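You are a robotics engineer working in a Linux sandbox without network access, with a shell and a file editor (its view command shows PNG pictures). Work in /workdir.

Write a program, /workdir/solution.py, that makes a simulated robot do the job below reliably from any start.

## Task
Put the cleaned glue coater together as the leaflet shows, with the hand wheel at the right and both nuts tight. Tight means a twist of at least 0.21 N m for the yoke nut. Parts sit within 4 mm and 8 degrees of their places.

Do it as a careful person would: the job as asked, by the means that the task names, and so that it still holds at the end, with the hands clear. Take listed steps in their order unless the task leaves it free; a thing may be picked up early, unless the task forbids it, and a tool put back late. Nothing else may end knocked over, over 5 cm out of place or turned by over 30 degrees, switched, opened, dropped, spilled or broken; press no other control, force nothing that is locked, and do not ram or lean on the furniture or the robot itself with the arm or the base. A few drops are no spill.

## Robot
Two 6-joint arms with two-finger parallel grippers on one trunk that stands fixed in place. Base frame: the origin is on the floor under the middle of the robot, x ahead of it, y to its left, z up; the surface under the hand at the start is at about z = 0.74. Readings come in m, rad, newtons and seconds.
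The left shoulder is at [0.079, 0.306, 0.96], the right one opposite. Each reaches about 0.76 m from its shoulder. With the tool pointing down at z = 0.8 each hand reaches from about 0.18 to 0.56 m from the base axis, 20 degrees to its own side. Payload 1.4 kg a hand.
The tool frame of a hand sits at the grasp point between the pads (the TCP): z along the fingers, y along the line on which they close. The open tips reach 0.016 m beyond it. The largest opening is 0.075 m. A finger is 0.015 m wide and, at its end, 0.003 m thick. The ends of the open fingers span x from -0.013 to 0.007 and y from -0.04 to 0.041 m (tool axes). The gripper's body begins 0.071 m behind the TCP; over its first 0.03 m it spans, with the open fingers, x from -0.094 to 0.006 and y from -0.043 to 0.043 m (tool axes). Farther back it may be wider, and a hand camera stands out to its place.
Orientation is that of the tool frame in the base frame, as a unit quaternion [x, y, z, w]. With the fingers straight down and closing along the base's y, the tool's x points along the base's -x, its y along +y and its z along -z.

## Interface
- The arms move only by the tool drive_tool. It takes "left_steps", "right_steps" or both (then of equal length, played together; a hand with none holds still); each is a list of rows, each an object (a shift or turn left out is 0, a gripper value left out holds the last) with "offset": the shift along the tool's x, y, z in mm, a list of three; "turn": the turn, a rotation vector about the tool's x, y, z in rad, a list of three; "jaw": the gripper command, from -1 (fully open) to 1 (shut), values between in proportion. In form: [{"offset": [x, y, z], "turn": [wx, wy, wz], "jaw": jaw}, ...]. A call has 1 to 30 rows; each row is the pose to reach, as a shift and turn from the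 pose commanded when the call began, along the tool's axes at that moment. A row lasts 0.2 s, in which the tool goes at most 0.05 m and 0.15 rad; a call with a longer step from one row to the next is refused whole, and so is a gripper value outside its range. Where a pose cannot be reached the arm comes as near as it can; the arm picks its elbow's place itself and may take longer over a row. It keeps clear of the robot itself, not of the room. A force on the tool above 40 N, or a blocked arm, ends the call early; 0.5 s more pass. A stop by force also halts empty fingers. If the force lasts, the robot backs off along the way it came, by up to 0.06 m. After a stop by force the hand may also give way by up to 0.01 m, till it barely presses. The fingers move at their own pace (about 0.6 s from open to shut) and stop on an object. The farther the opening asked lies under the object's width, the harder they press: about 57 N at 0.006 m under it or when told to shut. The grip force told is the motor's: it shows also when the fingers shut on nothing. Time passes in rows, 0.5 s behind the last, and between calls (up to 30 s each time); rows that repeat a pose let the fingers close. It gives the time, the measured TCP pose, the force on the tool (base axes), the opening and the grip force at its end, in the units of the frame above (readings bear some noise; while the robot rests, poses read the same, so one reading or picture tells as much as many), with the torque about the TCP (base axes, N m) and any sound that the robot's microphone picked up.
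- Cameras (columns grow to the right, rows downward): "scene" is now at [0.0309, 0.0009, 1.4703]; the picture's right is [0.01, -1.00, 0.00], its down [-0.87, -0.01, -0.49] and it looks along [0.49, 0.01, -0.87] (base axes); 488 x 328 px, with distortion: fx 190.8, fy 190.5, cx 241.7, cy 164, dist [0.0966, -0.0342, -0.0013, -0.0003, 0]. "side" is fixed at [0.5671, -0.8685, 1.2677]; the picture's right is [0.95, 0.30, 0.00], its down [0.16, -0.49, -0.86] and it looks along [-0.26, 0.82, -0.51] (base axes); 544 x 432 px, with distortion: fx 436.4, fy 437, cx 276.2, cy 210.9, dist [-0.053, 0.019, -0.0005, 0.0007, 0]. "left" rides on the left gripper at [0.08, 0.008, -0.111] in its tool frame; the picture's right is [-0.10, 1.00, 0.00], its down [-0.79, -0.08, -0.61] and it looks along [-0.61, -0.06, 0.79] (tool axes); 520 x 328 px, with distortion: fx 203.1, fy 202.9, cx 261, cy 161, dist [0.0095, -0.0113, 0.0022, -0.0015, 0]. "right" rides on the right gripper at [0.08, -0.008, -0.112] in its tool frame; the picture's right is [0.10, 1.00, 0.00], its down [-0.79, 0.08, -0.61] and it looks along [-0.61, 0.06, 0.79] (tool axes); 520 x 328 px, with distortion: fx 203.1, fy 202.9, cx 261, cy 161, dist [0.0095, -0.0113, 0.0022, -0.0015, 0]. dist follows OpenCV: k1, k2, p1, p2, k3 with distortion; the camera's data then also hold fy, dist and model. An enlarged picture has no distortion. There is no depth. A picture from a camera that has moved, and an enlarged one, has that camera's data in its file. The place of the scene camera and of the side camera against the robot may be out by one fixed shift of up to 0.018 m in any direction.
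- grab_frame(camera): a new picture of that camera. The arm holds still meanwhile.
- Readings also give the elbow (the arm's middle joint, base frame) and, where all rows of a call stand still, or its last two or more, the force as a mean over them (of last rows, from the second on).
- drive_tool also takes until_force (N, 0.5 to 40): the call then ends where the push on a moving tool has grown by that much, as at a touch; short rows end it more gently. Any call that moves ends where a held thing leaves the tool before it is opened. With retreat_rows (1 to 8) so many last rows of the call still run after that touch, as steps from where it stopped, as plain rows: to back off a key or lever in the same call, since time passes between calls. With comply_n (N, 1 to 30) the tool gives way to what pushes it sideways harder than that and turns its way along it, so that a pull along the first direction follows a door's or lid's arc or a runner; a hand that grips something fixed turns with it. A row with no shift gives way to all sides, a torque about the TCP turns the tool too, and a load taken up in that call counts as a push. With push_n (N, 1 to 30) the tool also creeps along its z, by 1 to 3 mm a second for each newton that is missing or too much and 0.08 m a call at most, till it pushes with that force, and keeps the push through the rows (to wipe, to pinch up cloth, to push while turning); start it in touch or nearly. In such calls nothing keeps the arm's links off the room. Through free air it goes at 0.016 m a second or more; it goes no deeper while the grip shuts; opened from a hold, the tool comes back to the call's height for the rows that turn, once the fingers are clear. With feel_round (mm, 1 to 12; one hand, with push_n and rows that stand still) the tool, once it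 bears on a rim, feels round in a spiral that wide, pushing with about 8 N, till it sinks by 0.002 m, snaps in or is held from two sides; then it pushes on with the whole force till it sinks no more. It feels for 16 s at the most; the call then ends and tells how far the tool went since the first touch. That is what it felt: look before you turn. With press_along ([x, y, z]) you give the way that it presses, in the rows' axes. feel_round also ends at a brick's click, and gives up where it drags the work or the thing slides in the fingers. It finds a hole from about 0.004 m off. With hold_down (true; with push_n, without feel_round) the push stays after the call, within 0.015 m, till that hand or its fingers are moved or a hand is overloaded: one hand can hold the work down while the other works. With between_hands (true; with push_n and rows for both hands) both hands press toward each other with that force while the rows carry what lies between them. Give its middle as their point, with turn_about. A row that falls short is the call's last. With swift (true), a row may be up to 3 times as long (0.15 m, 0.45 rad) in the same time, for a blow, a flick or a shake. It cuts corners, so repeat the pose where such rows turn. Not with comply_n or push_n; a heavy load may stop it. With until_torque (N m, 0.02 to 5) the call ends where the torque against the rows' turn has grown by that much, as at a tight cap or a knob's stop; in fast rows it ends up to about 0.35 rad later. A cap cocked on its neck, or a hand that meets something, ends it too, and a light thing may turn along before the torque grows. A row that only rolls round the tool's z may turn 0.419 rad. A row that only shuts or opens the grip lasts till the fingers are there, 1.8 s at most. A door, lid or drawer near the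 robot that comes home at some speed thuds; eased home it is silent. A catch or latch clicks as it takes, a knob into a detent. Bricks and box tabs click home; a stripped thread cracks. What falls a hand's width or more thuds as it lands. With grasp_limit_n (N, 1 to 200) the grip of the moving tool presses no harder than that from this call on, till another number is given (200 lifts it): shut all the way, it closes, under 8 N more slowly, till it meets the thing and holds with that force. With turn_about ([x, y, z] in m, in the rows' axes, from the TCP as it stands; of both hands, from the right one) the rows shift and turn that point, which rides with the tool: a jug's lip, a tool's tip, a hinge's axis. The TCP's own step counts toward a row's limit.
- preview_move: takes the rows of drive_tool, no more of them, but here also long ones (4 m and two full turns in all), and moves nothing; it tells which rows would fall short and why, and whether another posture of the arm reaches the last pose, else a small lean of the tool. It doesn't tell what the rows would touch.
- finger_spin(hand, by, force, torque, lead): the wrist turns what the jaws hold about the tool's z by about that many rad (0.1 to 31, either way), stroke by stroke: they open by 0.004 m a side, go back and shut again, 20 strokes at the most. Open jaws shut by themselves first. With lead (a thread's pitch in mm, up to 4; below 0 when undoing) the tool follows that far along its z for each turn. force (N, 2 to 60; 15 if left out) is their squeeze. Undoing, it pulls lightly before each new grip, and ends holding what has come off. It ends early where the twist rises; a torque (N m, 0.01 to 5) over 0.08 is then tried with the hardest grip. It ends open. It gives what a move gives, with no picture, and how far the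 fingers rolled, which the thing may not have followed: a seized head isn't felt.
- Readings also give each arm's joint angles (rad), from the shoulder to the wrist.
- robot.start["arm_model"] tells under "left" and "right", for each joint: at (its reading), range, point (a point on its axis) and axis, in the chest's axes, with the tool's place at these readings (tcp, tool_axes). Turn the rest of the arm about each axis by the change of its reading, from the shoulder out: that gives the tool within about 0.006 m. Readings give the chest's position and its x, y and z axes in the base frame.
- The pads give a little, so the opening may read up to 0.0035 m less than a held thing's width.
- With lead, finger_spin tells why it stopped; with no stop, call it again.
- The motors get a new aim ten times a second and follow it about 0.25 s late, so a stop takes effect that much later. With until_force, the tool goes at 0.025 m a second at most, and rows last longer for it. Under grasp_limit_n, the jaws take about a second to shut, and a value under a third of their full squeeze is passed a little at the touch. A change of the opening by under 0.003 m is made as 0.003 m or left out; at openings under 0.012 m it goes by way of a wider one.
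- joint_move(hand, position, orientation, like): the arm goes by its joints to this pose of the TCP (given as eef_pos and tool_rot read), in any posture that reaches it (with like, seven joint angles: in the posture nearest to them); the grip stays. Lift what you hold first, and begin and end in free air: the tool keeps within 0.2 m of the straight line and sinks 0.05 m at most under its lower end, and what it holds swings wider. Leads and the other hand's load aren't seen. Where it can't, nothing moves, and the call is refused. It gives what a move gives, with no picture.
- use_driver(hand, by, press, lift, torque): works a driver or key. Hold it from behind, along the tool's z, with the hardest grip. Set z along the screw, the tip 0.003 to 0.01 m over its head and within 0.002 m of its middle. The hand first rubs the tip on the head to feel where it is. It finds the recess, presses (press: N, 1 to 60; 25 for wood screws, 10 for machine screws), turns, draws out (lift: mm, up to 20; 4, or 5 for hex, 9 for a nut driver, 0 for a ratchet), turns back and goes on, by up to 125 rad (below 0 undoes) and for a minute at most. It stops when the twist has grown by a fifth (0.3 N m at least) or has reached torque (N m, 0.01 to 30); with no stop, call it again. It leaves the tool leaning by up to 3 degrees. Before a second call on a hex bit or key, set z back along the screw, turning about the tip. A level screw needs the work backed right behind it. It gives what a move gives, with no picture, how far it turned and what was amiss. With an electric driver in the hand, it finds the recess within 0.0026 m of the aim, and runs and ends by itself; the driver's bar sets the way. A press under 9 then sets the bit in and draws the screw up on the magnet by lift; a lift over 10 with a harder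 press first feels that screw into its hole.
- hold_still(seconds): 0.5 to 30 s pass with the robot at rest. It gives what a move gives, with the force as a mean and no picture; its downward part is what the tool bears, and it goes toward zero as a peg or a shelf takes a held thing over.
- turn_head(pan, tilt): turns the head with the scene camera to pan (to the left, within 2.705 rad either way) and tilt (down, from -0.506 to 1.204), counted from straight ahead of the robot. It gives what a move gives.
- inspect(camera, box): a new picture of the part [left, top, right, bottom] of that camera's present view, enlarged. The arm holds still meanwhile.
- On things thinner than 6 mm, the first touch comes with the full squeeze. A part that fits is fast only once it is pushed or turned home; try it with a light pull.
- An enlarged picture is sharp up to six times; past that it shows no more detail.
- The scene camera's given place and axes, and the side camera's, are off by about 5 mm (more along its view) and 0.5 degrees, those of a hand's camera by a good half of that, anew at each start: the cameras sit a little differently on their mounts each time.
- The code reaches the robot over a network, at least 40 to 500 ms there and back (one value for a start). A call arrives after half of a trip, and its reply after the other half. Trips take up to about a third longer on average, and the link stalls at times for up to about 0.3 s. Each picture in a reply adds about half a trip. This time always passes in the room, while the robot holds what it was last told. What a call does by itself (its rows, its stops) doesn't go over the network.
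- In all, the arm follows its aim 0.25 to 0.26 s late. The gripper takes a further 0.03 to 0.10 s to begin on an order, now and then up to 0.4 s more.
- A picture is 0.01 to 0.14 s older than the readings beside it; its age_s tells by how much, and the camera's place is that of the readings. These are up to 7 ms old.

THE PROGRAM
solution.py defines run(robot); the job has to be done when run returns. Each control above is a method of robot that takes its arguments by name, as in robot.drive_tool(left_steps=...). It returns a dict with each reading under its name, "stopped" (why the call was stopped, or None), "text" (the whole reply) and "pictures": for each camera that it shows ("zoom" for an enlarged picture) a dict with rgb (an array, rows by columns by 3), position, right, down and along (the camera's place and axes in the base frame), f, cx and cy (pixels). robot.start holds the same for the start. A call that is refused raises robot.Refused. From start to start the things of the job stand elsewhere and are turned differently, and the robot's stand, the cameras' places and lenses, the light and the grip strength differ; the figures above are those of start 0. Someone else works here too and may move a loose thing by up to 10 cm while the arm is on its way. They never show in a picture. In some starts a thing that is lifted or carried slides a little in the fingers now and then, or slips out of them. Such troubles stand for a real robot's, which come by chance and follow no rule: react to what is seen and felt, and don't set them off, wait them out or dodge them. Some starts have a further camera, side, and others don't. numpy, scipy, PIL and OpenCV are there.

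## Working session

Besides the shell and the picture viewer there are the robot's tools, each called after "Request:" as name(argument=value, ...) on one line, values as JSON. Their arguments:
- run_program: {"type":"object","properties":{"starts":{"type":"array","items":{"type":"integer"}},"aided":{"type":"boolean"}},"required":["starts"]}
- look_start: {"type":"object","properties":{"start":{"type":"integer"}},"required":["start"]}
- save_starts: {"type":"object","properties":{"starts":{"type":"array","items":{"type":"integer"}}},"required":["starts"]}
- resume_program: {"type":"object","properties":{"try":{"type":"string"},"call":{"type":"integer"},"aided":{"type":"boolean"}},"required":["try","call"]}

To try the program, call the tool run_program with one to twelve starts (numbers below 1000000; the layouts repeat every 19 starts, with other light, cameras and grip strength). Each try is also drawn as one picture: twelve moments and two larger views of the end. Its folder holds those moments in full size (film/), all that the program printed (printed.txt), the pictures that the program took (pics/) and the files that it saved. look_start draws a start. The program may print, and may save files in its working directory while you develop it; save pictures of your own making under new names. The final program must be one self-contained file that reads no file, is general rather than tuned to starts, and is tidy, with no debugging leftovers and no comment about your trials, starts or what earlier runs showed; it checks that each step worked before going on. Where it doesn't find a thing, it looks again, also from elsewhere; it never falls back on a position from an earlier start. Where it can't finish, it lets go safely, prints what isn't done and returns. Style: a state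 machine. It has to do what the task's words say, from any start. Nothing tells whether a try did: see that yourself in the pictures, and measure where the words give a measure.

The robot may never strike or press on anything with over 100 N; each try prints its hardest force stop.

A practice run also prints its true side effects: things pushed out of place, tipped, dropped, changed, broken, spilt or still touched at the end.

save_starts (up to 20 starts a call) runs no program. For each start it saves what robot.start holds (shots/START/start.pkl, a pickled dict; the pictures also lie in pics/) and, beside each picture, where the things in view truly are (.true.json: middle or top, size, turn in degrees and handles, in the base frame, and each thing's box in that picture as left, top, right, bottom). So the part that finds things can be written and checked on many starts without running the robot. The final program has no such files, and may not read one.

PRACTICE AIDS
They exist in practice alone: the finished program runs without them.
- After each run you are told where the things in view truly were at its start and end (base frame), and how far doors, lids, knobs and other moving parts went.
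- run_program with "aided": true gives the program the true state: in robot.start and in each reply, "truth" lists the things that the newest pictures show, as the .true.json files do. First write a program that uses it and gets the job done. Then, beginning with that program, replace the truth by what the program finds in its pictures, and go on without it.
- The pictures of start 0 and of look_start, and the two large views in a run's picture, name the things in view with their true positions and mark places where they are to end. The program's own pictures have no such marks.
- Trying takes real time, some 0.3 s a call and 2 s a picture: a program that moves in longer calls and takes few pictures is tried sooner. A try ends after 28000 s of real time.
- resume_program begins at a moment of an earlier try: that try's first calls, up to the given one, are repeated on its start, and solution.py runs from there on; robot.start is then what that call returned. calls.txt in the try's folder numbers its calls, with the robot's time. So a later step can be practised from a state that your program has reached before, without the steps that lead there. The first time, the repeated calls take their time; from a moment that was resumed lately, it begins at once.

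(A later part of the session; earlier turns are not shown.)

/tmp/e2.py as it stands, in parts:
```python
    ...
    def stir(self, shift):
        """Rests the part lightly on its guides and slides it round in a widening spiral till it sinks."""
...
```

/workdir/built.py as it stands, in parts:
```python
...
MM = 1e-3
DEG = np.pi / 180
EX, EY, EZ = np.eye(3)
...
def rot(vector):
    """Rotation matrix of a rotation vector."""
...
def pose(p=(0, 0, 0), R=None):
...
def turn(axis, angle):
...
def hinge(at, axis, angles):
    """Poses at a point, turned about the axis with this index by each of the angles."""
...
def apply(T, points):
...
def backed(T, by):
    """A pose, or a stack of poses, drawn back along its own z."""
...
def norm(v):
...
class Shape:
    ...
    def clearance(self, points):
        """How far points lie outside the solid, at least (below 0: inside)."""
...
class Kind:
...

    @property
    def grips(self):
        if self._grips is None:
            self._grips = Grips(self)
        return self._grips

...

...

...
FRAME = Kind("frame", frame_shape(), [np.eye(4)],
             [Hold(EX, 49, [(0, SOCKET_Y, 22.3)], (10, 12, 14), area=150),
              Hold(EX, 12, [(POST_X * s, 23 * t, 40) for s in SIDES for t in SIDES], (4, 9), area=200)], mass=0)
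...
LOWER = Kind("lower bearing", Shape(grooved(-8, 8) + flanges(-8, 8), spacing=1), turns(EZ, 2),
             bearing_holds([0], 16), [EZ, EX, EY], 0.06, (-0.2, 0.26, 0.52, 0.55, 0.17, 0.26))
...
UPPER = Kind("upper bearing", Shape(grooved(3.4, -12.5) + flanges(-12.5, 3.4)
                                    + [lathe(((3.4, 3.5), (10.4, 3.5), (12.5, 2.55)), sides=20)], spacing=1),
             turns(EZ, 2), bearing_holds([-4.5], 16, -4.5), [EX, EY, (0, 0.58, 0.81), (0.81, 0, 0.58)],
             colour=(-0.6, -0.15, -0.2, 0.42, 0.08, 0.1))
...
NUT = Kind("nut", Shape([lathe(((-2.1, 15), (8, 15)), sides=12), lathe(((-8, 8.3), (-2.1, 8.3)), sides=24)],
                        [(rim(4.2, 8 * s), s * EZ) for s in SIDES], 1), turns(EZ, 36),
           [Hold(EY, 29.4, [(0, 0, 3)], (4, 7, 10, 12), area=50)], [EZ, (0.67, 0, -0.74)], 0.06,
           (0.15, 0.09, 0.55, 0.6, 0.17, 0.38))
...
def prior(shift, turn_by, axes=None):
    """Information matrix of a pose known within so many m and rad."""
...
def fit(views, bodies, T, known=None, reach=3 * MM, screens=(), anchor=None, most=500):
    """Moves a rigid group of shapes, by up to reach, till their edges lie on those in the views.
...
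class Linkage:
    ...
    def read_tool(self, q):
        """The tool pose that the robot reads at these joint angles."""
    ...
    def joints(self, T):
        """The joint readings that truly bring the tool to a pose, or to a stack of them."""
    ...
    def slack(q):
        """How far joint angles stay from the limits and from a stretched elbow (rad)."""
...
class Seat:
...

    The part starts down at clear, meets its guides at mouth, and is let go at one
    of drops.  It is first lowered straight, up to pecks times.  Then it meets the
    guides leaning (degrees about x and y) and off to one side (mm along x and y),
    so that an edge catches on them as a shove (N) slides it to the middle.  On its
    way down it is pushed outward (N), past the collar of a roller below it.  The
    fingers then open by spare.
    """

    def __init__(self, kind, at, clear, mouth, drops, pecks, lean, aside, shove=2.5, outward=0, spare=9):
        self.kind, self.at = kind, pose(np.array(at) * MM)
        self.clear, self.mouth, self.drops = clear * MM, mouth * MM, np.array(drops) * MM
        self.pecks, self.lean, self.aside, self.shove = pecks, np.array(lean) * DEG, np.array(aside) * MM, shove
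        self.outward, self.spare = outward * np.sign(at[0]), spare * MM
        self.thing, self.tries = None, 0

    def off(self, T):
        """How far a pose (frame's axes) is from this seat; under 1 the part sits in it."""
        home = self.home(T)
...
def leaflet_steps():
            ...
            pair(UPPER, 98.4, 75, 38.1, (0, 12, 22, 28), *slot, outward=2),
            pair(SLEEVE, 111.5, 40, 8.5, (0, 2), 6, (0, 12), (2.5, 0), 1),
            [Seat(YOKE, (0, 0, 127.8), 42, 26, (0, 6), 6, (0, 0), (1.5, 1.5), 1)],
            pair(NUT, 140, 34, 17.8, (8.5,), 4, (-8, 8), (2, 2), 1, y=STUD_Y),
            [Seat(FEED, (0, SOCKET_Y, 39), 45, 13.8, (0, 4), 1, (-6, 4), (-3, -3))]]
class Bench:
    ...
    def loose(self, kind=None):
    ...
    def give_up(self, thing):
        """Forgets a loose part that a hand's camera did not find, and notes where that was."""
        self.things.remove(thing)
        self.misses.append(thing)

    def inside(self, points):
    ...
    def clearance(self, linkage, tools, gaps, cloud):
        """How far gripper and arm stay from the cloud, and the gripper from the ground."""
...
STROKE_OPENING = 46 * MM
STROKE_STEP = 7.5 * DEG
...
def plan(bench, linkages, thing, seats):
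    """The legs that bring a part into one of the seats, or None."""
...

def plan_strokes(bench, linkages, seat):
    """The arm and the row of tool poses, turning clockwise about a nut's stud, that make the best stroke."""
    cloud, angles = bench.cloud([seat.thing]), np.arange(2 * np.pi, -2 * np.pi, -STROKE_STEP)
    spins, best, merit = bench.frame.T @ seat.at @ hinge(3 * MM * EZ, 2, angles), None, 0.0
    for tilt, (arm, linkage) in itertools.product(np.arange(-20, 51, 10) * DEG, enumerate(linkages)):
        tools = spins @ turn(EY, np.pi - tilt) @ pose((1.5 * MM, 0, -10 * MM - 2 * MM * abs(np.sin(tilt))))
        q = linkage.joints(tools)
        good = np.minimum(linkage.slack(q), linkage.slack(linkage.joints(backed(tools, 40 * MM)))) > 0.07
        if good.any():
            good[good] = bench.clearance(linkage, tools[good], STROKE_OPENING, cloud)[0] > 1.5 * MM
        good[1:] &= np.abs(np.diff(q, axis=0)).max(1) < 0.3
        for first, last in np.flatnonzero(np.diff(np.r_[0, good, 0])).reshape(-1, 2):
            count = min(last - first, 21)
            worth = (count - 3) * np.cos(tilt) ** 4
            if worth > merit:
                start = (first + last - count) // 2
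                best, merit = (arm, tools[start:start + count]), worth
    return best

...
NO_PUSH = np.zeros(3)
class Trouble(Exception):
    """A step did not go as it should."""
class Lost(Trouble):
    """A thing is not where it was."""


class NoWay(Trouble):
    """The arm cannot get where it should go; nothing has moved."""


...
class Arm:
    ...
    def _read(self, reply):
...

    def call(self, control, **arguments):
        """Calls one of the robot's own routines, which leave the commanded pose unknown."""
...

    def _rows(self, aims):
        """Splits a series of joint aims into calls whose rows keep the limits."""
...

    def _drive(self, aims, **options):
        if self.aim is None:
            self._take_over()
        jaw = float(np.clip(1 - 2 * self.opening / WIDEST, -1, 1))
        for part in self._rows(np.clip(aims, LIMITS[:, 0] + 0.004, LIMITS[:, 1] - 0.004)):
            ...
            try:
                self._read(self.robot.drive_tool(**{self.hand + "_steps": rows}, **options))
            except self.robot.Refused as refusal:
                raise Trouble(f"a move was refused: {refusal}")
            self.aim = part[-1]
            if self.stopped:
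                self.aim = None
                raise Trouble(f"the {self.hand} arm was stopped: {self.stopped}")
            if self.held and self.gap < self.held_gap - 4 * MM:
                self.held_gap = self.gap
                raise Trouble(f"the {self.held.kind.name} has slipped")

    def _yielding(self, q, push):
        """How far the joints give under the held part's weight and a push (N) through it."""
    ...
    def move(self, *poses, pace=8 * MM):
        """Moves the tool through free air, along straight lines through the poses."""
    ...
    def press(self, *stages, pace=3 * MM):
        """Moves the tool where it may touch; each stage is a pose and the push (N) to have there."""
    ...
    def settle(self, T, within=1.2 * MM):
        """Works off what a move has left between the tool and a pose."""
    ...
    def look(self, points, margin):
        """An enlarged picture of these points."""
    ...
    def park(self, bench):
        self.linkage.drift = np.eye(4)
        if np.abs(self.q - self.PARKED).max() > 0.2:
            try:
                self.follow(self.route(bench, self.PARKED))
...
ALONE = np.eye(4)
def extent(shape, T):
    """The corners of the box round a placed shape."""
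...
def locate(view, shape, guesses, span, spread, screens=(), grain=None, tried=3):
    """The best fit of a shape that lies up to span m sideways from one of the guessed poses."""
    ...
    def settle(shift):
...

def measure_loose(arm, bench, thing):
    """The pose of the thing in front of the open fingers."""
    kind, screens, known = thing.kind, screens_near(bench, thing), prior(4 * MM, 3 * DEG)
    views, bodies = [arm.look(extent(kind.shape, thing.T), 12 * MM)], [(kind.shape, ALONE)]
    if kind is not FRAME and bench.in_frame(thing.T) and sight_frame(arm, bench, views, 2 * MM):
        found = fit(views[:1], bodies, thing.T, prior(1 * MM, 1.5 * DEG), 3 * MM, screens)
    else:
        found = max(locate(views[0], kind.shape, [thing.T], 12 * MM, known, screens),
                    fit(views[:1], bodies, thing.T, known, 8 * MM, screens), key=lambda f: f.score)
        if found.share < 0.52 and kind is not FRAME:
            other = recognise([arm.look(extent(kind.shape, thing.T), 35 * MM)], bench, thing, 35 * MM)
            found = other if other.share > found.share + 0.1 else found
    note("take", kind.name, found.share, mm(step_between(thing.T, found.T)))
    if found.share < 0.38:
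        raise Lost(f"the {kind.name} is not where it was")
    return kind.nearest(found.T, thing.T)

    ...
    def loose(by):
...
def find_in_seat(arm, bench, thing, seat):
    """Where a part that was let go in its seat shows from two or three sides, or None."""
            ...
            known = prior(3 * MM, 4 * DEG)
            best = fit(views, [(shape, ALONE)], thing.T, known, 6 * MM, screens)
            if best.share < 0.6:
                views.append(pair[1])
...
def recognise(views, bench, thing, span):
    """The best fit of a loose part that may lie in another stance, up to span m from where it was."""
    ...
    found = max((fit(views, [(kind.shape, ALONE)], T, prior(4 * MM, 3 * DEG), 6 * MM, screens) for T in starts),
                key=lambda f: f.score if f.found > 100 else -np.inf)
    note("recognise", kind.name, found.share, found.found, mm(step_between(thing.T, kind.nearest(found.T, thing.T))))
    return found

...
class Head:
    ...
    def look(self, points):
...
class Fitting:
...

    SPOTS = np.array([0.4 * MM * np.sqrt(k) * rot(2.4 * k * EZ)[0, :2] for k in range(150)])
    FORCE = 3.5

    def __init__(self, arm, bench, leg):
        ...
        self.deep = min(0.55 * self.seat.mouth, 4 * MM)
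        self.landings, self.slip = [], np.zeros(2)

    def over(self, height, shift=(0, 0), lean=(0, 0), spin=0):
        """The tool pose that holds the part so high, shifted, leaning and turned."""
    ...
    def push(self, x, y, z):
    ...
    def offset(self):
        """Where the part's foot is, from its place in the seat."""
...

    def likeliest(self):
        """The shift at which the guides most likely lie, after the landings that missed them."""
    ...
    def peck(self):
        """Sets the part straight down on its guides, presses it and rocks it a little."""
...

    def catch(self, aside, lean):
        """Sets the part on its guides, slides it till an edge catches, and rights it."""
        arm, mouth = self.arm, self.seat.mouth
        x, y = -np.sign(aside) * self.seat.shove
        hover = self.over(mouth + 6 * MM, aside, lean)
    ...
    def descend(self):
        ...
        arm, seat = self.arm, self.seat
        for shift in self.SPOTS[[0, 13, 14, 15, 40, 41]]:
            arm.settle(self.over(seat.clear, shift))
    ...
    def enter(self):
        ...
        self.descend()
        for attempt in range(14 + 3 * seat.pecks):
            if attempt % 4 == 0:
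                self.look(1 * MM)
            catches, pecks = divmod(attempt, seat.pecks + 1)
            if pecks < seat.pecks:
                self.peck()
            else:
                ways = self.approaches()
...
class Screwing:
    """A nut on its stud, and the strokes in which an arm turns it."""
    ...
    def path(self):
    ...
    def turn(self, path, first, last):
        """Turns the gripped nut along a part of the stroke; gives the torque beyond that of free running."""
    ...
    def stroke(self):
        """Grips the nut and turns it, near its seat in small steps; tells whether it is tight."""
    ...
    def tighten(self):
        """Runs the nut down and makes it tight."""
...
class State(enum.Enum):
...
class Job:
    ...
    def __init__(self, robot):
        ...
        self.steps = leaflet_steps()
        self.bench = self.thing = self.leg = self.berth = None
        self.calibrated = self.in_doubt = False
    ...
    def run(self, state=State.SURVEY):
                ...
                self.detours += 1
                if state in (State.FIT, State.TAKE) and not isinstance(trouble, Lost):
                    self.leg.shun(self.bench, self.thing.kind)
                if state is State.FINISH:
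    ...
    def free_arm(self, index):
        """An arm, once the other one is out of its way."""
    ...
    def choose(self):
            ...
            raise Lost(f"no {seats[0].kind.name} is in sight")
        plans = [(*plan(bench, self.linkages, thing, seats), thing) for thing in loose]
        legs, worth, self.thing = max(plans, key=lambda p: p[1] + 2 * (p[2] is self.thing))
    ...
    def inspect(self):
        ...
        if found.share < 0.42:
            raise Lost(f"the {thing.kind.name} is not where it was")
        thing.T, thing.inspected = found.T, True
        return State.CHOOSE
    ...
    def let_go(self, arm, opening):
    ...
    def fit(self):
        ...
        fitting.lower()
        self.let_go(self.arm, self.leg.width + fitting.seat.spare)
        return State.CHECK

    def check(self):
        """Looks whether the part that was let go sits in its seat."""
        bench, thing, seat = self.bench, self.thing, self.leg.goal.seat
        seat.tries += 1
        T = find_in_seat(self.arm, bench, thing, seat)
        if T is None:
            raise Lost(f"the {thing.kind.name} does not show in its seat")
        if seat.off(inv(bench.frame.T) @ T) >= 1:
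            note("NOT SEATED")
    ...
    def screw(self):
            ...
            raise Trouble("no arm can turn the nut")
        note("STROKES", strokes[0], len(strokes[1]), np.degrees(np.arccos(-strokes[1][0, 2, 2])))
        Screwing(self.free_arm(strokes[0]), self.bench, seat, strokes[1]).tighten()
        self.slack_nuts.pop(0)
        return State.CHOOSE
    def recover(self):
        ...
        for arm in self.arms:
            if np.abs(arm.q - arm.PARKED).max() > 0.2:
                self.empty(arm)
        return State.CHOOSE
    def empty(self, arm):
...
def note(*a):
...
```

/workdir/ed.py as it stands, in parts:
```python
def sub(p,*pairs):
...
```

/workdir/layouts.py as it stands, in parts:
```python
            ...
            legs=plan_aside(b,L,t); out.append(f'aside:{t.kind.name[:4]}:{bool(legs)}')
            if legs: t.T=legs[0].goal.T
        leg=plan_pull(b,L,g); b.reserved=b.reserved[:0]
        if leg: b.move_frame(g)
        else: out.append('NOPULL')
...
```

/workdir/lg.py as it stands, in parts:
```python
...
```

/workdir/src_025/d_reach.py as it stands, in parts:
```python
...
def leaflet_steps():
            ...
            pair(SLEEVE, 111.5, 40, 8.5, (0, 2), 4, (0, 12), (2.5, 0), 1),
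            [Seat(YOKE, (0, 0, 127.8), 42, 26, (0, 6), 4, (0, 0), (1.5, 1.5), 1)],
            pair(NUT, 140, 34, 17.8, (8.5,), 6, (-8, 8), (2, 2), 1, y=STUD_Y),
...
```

View /workdir/v/a.png

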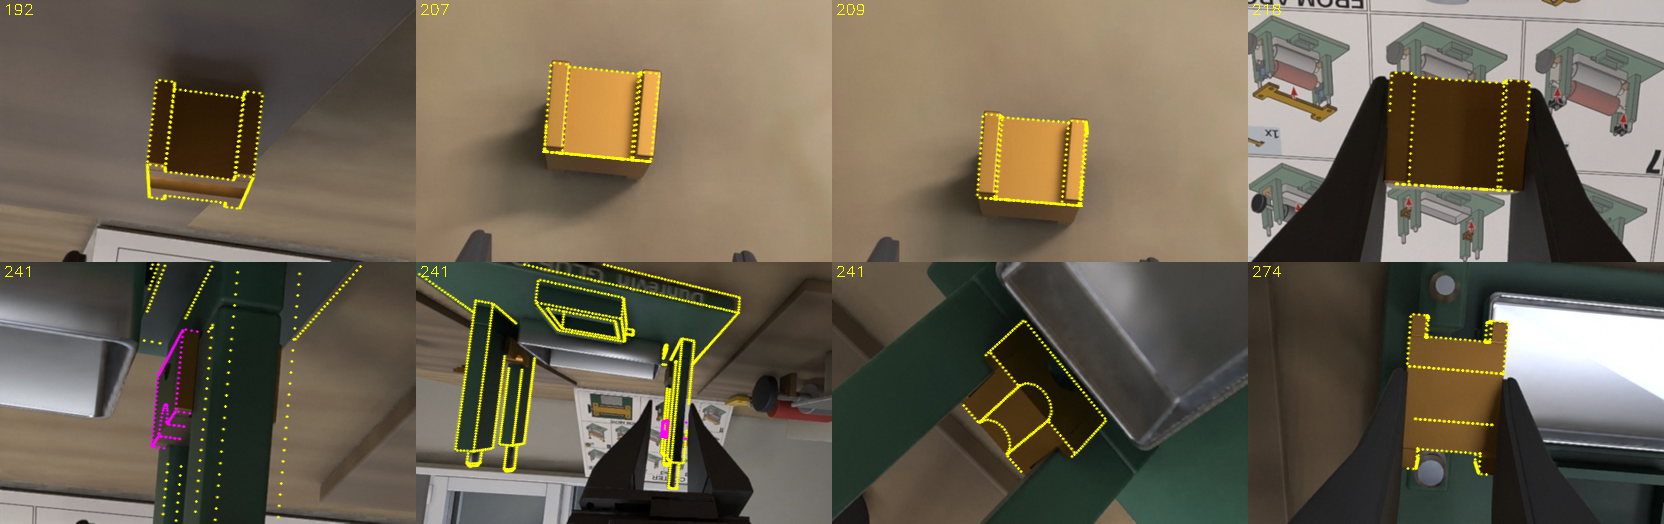

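```bash
cd /workdir; cat > /tmp/e5.py <<'E'
import sys; sys.path.insert(0,'/workdir')
from ed import *
sub('i_fit',
('''    SPOTS = np.array([0.4 * MM * np.sqrt(k) * rot(2.4 * k * EZ)[0, :2] for k in range(150)])
    FORCE = 3.5
''','''    SHIFTS = [0.7 * MM * np.sqrt(k) * rot(2.4 * k * EZ)[0, :2] for k in range(14)]
    SPIRAL = 7 * np.pi * np.sqrt(np.arange(1, 79) / 78)
    WEIGHT = 1.8
'''),
('''        self.landings, self.slip = [], np.zeros(2)
''',''),
('for shift in self.SPOTS[[0, 13, 14, 15, 40, 41]]:','for shift in self.SHIFTS[:1] + self.SHIFTS[5:10]:'),
('''        for attempt in range(14 + 3 * seat.pecks):
            if attempt % 4 == 0:
                self.look(1 * MM)
            catches, pecks = divmod(attempt, seat.pecks + 1)
            if pecks < seat.pecks:
                self.peck()
''','''        for attempt, shift in enumerate(self.SHIFTS):
            self.look(1 * MM)
            catches, stirs = divmod(attempt, seat.stirs + 1)
            if stirs < seat.stirs:
                self.stir(shift)
'''),
('x, y = -np.sign(aside) * self.seat.shove','x, y = -np.sign(aside) * self.seat.shove'+' '*0),
)
between('i_fit','    def likeliest(','    def catch(','''    def stir(self, shift):
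        """Rests the part lightly on its guides and slides it round in a widening spiral till it sinks."""
        arm, low, rub = self.arm, self.seat.mouth - 1 * MM, self.seat.rub
        hover = self.over(low + 4.5 * MM, shift)
        arm.move(hover, pace=2 * MM)
        arm.settle(hover, 1 * MM)
        a = self.offset
        arm.press((self.over(low, shift), NO_PUSH), (self.over(low, shift), -self.WEIGHT * EZ), pace=1 * MM)
        note("  stir", np.array(shift) / MM, *[(v - self.seat.mouth * EZ) / MM for v in (a, self.offset)])
        for angles in np.split(self.SPIRAL, 6):
            if self.depth > self.deep:
                break
            stages = []
            for angle in angles:
                out, along = rot(EZ * angle)[:2, :2].T
                spot = shift + out * angle * 0.23 * MM
                stages.append((self.over(low, spot, spin=1.2 * DEG * np.sin(2.4 * angle)),
                               self.WEIGHT * self.push(*rub * along, -1)))
            arm.press(*stages)
            note("    at", spot / MM, (self.offset - self.seat.mouth * EZ) / MM, (spot - self.offset[:2]) @ along / MM)

''')
between('d_reach','''    The part starts down at clear''','''    def off(''','''    The part starts down at clear, meets its guides at mouth, and is let go at one
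    of drops.  It is first stirred on the guides, where its friction is rub, up to
    stirs times.  Then it meets them leaning (degrees about x and y) and off to one
    side (mm along x and y), so that an edge catches as a shove (N) slides it to the
    middle.  On its way down it is pushed outward (N), past the collar of a roller
    below it.  The fingers then open by spare.
    """

    def __init__(self, kind, at, clear, mouth, drops, stirs, lean, aside, shove=2.5, rub=0.35, outward=0, spare=9):
        self.kind, self.at = kind, pose(np.array(at) * MM)
        self.clear, self.mouth, self.drops = clear * MM, mouth * MM, np.array(drops) * MM
        self.stirs, self.rub = stirs, rub
        self.lean, self.aside, self.shove = np.array(lean) * DEG, np.array(aside) * MM, shove
        self.outward, self.spare = outward * np.sign(at[0]), spare * MM
        self.thing, self.tries = None, 0

''')
sub('d_reach',('40, 8.5, (0, 2), 6, (0, 12), (2.5, 0), 1)','40, 8.5, (0, 2), 2, (0, 12), (2.5, 0), rub=0.75)'),
('42, 26, (0, 6), 6, (0, 0), (1.5, 1.5), 1)','42, 26, (0, 6), 4, (0, 0), (1.5, 1.5), 1)'),
('34, 17.8, (8.5,), 4, (-8, 8), (2, 2), 1, y=','34, 17.8, (8.5,), 2, (-8, 8), (2, 2), 1, 0.45, y='))
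sub('g_measure',
('''def measure_loose(''','''def or_twin(views, kind, found, screens):
    """A part's fit, or that of the part turned over if it shows clearly better."""
    twins = [fit(views, [(kind.shape, ALONE)], T, prior(4 * MM, 3 * DEG), 6 * MM, screens) for T in kind.twins(found.T)]
    return max([found, *twins], key=lambda f: f.score + 0.07 * found.expected * (f is found))


def measure_loose('''),
('''        found = fit(views[:1], bodies, thing.T, prior(1 * MM, 1.5 * DEG), 3 * MM, screens)
    else:
        found = max(locate(views[0], kind.shape, [thing.T], 12 * MM, known, screens),
                    fit(views[:1], bodies, thing.T, known, 8 * MM, screens), key=lambda f: f.score)
        if found.share < 0.52 and kind is not FRAME:
            other = recognise([arm.look(extent(kind.shape, thing.T), 35 * MM)], bench, thing, 35 * MM)
            found = other if other.share > found.share + 0.1 else found
''','''        found = fit(views[:1], bodies, thing.T, prior(1 * MM, 1.5 * DEG), 3 * MM, screens)
    if not found or found.share < 0.45:
        found = max(locate(views[0], kind.shape, [thing.T], 12 * MM, known, screens),
                    fit(views[:1], bodies, thing.T, known, 8 * MM, screens), key=lambda f: f.score)
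    if kind is not FRAME:
        found = or_twin(views[:1], kind, found, screens)
        if found.share < 0.52:
            other = recognise([arm.look(extent(kind.shape, thing.T), 35 * MM)], bench, thing, 35 * MM)
            found = other if other.share > found.share + 0.1 else found
'''),
('''    views, bodies = [arm.look(extent(kind.shape, thing.T), 12 * MM)], [(kind.shape, ALONE)]
''','''    views, bodies, found = [arm.look(extent(kind.shape, thing.T), 12 * MM)], [(kind.shape, ALONE)], None
'''),
('''        raise Lost(f"the {kind.name} is not where it was")
    return kind.nearest''','''        raise Lost(f"the {kind.name} is not where it was", thing)
    return kind.nearest'''),
('''            best = fit(views, [(shape, ALONE)], thing.T, known, 6 * MM, screens)
''','''            best = or_twin(views, thing.kind, fit(views, [(shape, ALONE)], thing.T, known, 6 * MM, screens), screens)
'''),
('''                key=lambda f: f.score if f.found > 100 else -np.inf)
''','''                key=lambda f: f.score if f.found > 100 else -np.inf)
    found = or_twin(views, kind, found, screens)
'''))
sub('f_arm',
('''    """A thing is not where it was."""
''','''    """A thing is not where it was."""

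    def __init__(self, message, thing=None):
        super().__init__(message)
        self.thing = thing
'''),
('''            if self.stopped:
                self.aim = None
                raise Trouble(f"the {self.hand} arm was stopped: {self.stopped}")
            if self.held and self.gap < self.held_gap - 4 * MM:
                self.held_gap = self.gap
                raise Trouble(f"the {self.held.kind.name} has slipped")
''','''            self.aim = None if self.stopped else part[-1]
            if self.held and self.gap < self.held_gap - 4 * MM:
                self.held_gap = self.gap
                raise Slipped(f"the {self.held.kind.name} has slipped")
            if self.stopped:
                raise Trouble(f"the {self.hand} arm was stopped: {self.stopped}")
'''),
('''            self.aim = part[-1]
''',''),
('''class NoWay(''','''class Slipped(Trouble):
    """The fingers have shut further on what they held."""


class NoWay('''))
sub('d_reach',('''        self.things.remove(thing)
        self.misses.append(thing)
''','''        if thing in self.loose():
            self.things.remove(thing)
            self.misses.append(thing)
'''))
between('e_plan','def plan_strokes(',None,'''def plan_strokes(bench, linkages, seat):
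    """The best strokes on a nut: each an arm and a row of tool poses that turns clockwise about the stud."""
    cloud, angles = bench.cloud([seat.thing]), np.arange(2 * np.pi, -2 * np.pi, -STROKE_STEP)
    spins, strokes = bench.frame.T @ seat.at @ hinge(3 * MM * EZ, 2, angles), []
    for tilt, (arm, linkage) in itertools.product(np.arange(-20, 51, 10) * DEG, enumerate(linkages)):
        tools = spins @ turn(EY, np.pi - tilt) @ pose((1.5 * MM, 0, -10 * MM - 2 * MM * abs(np.sin(tilt))))
        q = linkage.joints(tools)
        good = np.minimum(linkage.slack(q), linkage.slack(linkage.joints(backed(tools, 40 * MM)))) > 0.06
        if good.any():
            good[good] = bench.clearance(linkage, tools[good], STROKE_OPENING, cloud)[0] > 1.5 * MM
        good[1:] &= np.abs(np.diff(q, axis=0)).max(1) < 0.3
        first, last = max(np.flatnonzero(np.diff(np.r_[0, good, 0])).reshape(-1, 2), key=np.diff, default=(0, 0))
        count = min(last - first, 21)
        start = (first + last - count) // 2
        if count > 3:
            strokes.append(((count - 3) * np.cos(tilt) ** 4, arm, tools[start:start + count]))
    return [stroke[1:] for stroke in sorted(strokes, key=lambda s: -s[0])[:3]]
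''')
sub('j_job',
('''                if state in (State.FIT, State.TAKE) and not isinstance(trouble, Lost):
''','''                if isinstance(trouble, Lost) and trouble.thing:
                    self.bench.give_up(trouble.thing)
                elif state in (State.FIT, State.TAKE) and not isinstance(trouble, Slipped):
'''),
('self.bench = self.thing = self.leg = self.berth = None','self.bench = self.thing = self.seat = self.leg = self.berth = None'),
('''        plans = [(*plan(bench''','''        for thing, seat in itertools.product(loose, seats):
            if not thing.inspected and norm(thing.place - apply(bench.frame.T, seat.at[:3, 3])) < 12 * MM:
                self.thing, self.seat = thing, seat
                return State.CHECK
        plans = [(*plan(bench'''),
('''        if legs:
            self.leg = legs[0]
            note(''','''        doubtful = self.thing.T[2, 2] < 0.8 and self.thing.kind in (LOWER, UPPER, NUT)
        if legs and (self.thing.inspected or not doubtful):
            self.leg = legs[0]
            note('''),
('''            raise Lost(f"the {thing.kind.name} is not where it was")
        thing.T, thing.inspected''','''            raise Lost(f"the {thing.kind.name} is not where it was", thing)
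        thing.T, thing.inspected'''),
('''            raise Lost(f"the {thing.kind.name} is not where it was")
        touch =''','''            raise Lost(f"the {thing.kind.name} is not where it was", thing)
        touch ='''),
('''        self.let_go(self.arm, self.leg.width + fitting.seat.spare)
''','''        self.let_go(self.arm, self.leg.width + fitting.seat.spare)
        self.seat = fitting.seat
'''),
('''        bench, thing, seat = self.bench, self.thing, self.leg.goal.seat
        seat.tries += 1
        T = find_in_seat(self.arm, bench, thing, seat)
        if T is None:
            raise Lost(f"the {thing.kind.name} does not show in its seat")
''','''        bench, thing, seat = self.bench, self.thing, self.seat
        seat.tries += 1
        busy = [arm for arm in self.arms if not arm.parked]
        T = find_in_seat(busy[0] if busy else self.free_arm(seat.tries % 2), bench, thing, seat)
        if T is None:
            raise Lost(f"the {thing.kind.name} does not show in its seat", thing if seat.tries % 2 == 0 else None)
'''),
('''        note("STROKES", strokes[0], len(strokes[1]), np.degrees(np.arccos(-strokes[1][0, 2, 2])))
        Screwing(self.free_arm(strokes[0]), self.bench, seat, strokes[1]).tighten()
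''','''        arm, tools = strokes[int(self.detours) % len(strokes)]
        note("STROKES", arm, len(tools), np.degrees(np.arccos(-tools[0, 2, 2])))
        Screwing(self.free_arm(arm), self.bench, seat, tools).tighten()
        self.detours = 0
'''),
('''            if np.abs(arm.q - arm.PARKED).max() > 0.2:
                self.empty(arm)''','''            if not arm.parked:
                self.empty(arm)'''))
sub('f_arm',
('''        if np.abs(self.q - self.PARKED).max() > 0.2:
''','''        if not self.parked:
'''),
('''    def call(self''','''    @property
    def parked(self):
        return np.abs(self.q - self.PARKED).max() < 0.2

    def call(self'''))
between('f_arm','    def call(self','    def _rows(','''    def _ask(self, control, **arguments):
        try:
            self._read(control(**arguments))
        except self.robot.Refused as refusal:
            raise Trouble(f"a move was refused: {refusal}")

    def _take_over(self):
        """Makes the commanded pose a known one, as it is not at the start or after a stop."""
        aim = self.q + self.lag.mean(0) + self._yielding(self.q, NO_PUSH)
        T = self.linkage.read_tool(aim)
        self._ask(self.robot.joint_move, hand=self.hand, position=T[:3, 3].tolist(),
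                  orientation=Rotation.from_matrix(T[:3, :3]).as_quat().tolist())
        self.aim, self.push = aim, NO_PUSH

''')
sub('f_arm',('''            try:
                self._read(self.robot.drive_tool(**{self.hand + "_steps": rows}, **options))
            except self.robot.Refused as refusal:
                raise Trouble(f"a move was refused: {refusal}")
''','''            self._ask(self.robot.drive_tool, **{self.hand + "_steps": rows}, **options)
'''),
('''    def _drive(self, aims, **options):
        if self.aim is None:
            self._take_over()
''','''    def _drive(self, aims, **options):
'''))
E
python3 /tmp/e5.py; rm src/y_exp.py; python3 dev.py; cat layouts.py; cat layall.sh
```

```text
from pans import *
for s in map(int,sys.argv[1:]):
    b=load_bench(s); L=[Linkage(h) for h in HANDS]; t0=time.time(); g=berth(b); out=[]; x0=b.frame.place.copy()
    if norm(g[:3,3]-x0)>0.02:
        b.reserved=swept(b.frame.T,g); way=cKDTree(b.reserved[:,:2])
        for t in [t for t in b.things[1:] if way.query(t.cloud[:,:2])[0].min()<18*MM]:
            legs=plan_aside(b,L,t); out.append(f'aside:{t.kind.name[:4]}:{bool(legs)}')
            if legs: t.T=legs[0].goal.T
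        leg=plan_pull(b,L,g); b.reserved=b.reserved[:0]
        if leg: b.move_frame(g)
        else: out.append('NOPULL')
    for step in leaflet_steps():
        for _ in step:
            seats=[x for x in step if not x.thing]; loose=[t for t in b.things if t.kind is step[0].kind and not t.seat]
            (legs,w),t=max(((plan(b,L,t,seats),t) for t in loose),key=lambda p:p[0][1])
            seat=legs[-1].goal.seat if legs else seats[0]
            out.append(f'{t.kind.name[:4]}{len(legs)}:{w:.1f}' if legs else f'**{t.kind.name} {t.place[:2]} r={norm(t.place[:2]-L[0].shoulder[:2]):.3f}**')
            t.T=b.frame.T@seat.at; t.seat=seat; seat.thing=t
            if t.kind is NUT:
                st=plan_strokes(b,L,seat); out.append(f'({len(st[1])}@{np.degrees(np.arccos(-st[1][0,2,2])):.0f})' if st else '**NOSTROKE**')
    print(s,x0[:2].round(2),round(yaw_of(b.frame.T)/DEG),b.frame.place[:2].round(2),' '.join(out),round(time.time()-t0),flush=True)
(OMP_NUM_THREADS=1 python3 layouts.py 0 1 4 9 11 18 21 22 24 > /tmp/d1 2>&1 &  OMP_NUM_THREADS=1 python3 layouts.py 25 26 27 29 31 32 33 34 35 > /tmp/d2 2>&1; wait); cat /tmp/d1 /tmp/d2
```

```bash
cd /workdir && ls && wc -l src/*.py && cat layouts.py && cat layall.sh && cat dev.py
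```

```text
bench
body_d.pkl
built.py
cal6.pkl
cal6b.pkl
calib.py
calib2.py
calib3.py
calib4.py
conv.py
det.py
detall.sh
dev.py
ed.py
ex
fit_finger.py
fit_finger2.py
fit_frame.py
fit_parts.py
fol.py
frame_fit.pkl
grip_view.py
idt.pkl
idt.py
jl.py
kin.py
lagstat.py
layall.sh
layouts.py
lg.py
meas.py
mkb.py
mont.py
notes.sh
pans.py
pics
pk.py
refit.py
res.py
runs
shapes_p.py
shots
solution.py
src
src_025
start0
summ.py
tru.py
twin.py
twin2.py
v
view.py
   278 src/a_geom.py
   305 src/b_parts.py
   245 src/c_see.py
   291 src/d_reach.py
   345 src/e_plan.py
   305 src/f_arm.py
   318 src/g_measure.py
   280 src/h_survey.py
   212 src/i_fit.py
   380 src/j_job.py
   104 src/x_dev.py
  3063 total
from pans import *
for s in map(int,sys.argv[1:]):
    b=load_bench(s); L=[Linkage(h) for h in HANDS]; t0=time.time(); g=berth(b); out=[]; x0=b.frame.place.copy()
    if norm(g[:3,3]-x0)>0.02:
        b.reserved=swept(b.frame.T,g); way=cKDTree(b.reserved[:,:2])
        for t in [t for t in b.things[1:] if way.query(t.cloud[:,:2])[0].min()<18*MM]:
            legs=plan_aside(b,L,t); out.append(f'aside:{t.kind.name[:4]}:{bool(legs)}')
            if legs: t.T=legs[0].goal.T
        leg=plan_pull(b,L,g); b.reserved=b.reserved[:0]
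        if leg: b.move_frame(g)
        else: out.append('NOPULL')
    for step in leaflet_steps():
        for _ in step:
            seats=[x for x in step if not x.thing]; loose=[t for t in b.things if t.kind is step[0].kind and not t.seat]
            (legs,w),t=max(((plan(b,L,t,seats),t) for t in loose),key=lambda p:p[0][1])
            seat=legs[-1].goal.seat if legs else seats[0]
            out.append(f'{t.kind.name[:4]}{len(legs)}:{w:.1f}' if legs else f'**{t.kind.name} {t.place[:2]} r={norm(t.place[:2]-L[0].shoulder[:2]):.3f}**')
            t.T=b.frame.T@seat.at; t.seat=seat; seat.thing=t
            if t.kind is NUT:
                st=plan_strokes(b,L,seat); out.append(f'({len(st[1])}@{np.degrees(np.arccos(-st[1][0,2,2])):.0f})' if st else '**NOSTROKE**')
    print(s,x0[:2].round(2),round(yaw_of(b.frame.T)/DEG),b.frame.place[:2].round(2),' '.join(out),round(time.time()-t0),flush=True)
(OMP_NUM_THREADS=1 python3 layouts.py 0 1 4 9 11 18 21 22 24 > /tmp/d1 2>&1 &  OMP_NUM_THREADS=1 python3 layouts.py 25 26 27 29 31 32 33 34 35 > /tmp/d2 2>&1; wait); cat /tmp/d1 /tmp/d2
import glob,sys,pickle,json
_src=''.join(open(f).read() for f in sorted(glob.glob('/workdir/src/[a-z]_*.py')))
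open('/workdir/built.py','w').write(_src)
exec(compile(_src,'/workdir/built.py','exec'),globals())
from mont import mont
from lg import load,pic
def draw(view,items,scale=2,screens=(),col=(0,255,255),im=None,crop=None):
    if im is None: im=cv2.resize(cv2.cvtColor(view.rgb,cv2.COLOR_RGB2BGR),None,fx=scale,fy=scale,interpolation=cv2.INTER_CUBIC)
    allp=[]
    for k,(shape,T) in enumerate(items):
        e=Edges(view,shape,T,list(screens)+[(s,p,-0.15e-3) for j,(s,p) in enumerate(items) if j!=k],most=None)
        for p in e.pixels: cv2.circle(im,tuple(int(round(v*8)) for v in ((p+0.5)*scale-0.5)),6,col,-1,cv2.LINE_AA,3)
        allp+=list(e.pixels)
    if crop and allp:
        a=np.array(allp)*scale; lo=np.maximum(a.min(0)-crop,0).astype(int); hi=(a.max(0)+crop).astype(int)
        im=im[lo[1]:hi[1],lo[0]:hi[0]]
    return im
def tpose(t): return pose(t['centre'],rot(EZ*t['yaw']*DEG))
if __name__=='__main__': open('/workdir/solution.py','w').write(_src.replace('RESUME=None','RESUME=%r'%('/workdir/runs/%s/ck_%s.pkl'%tuple(sys.argv[1:3]) if len(sys.argv)>2 else None)))
```

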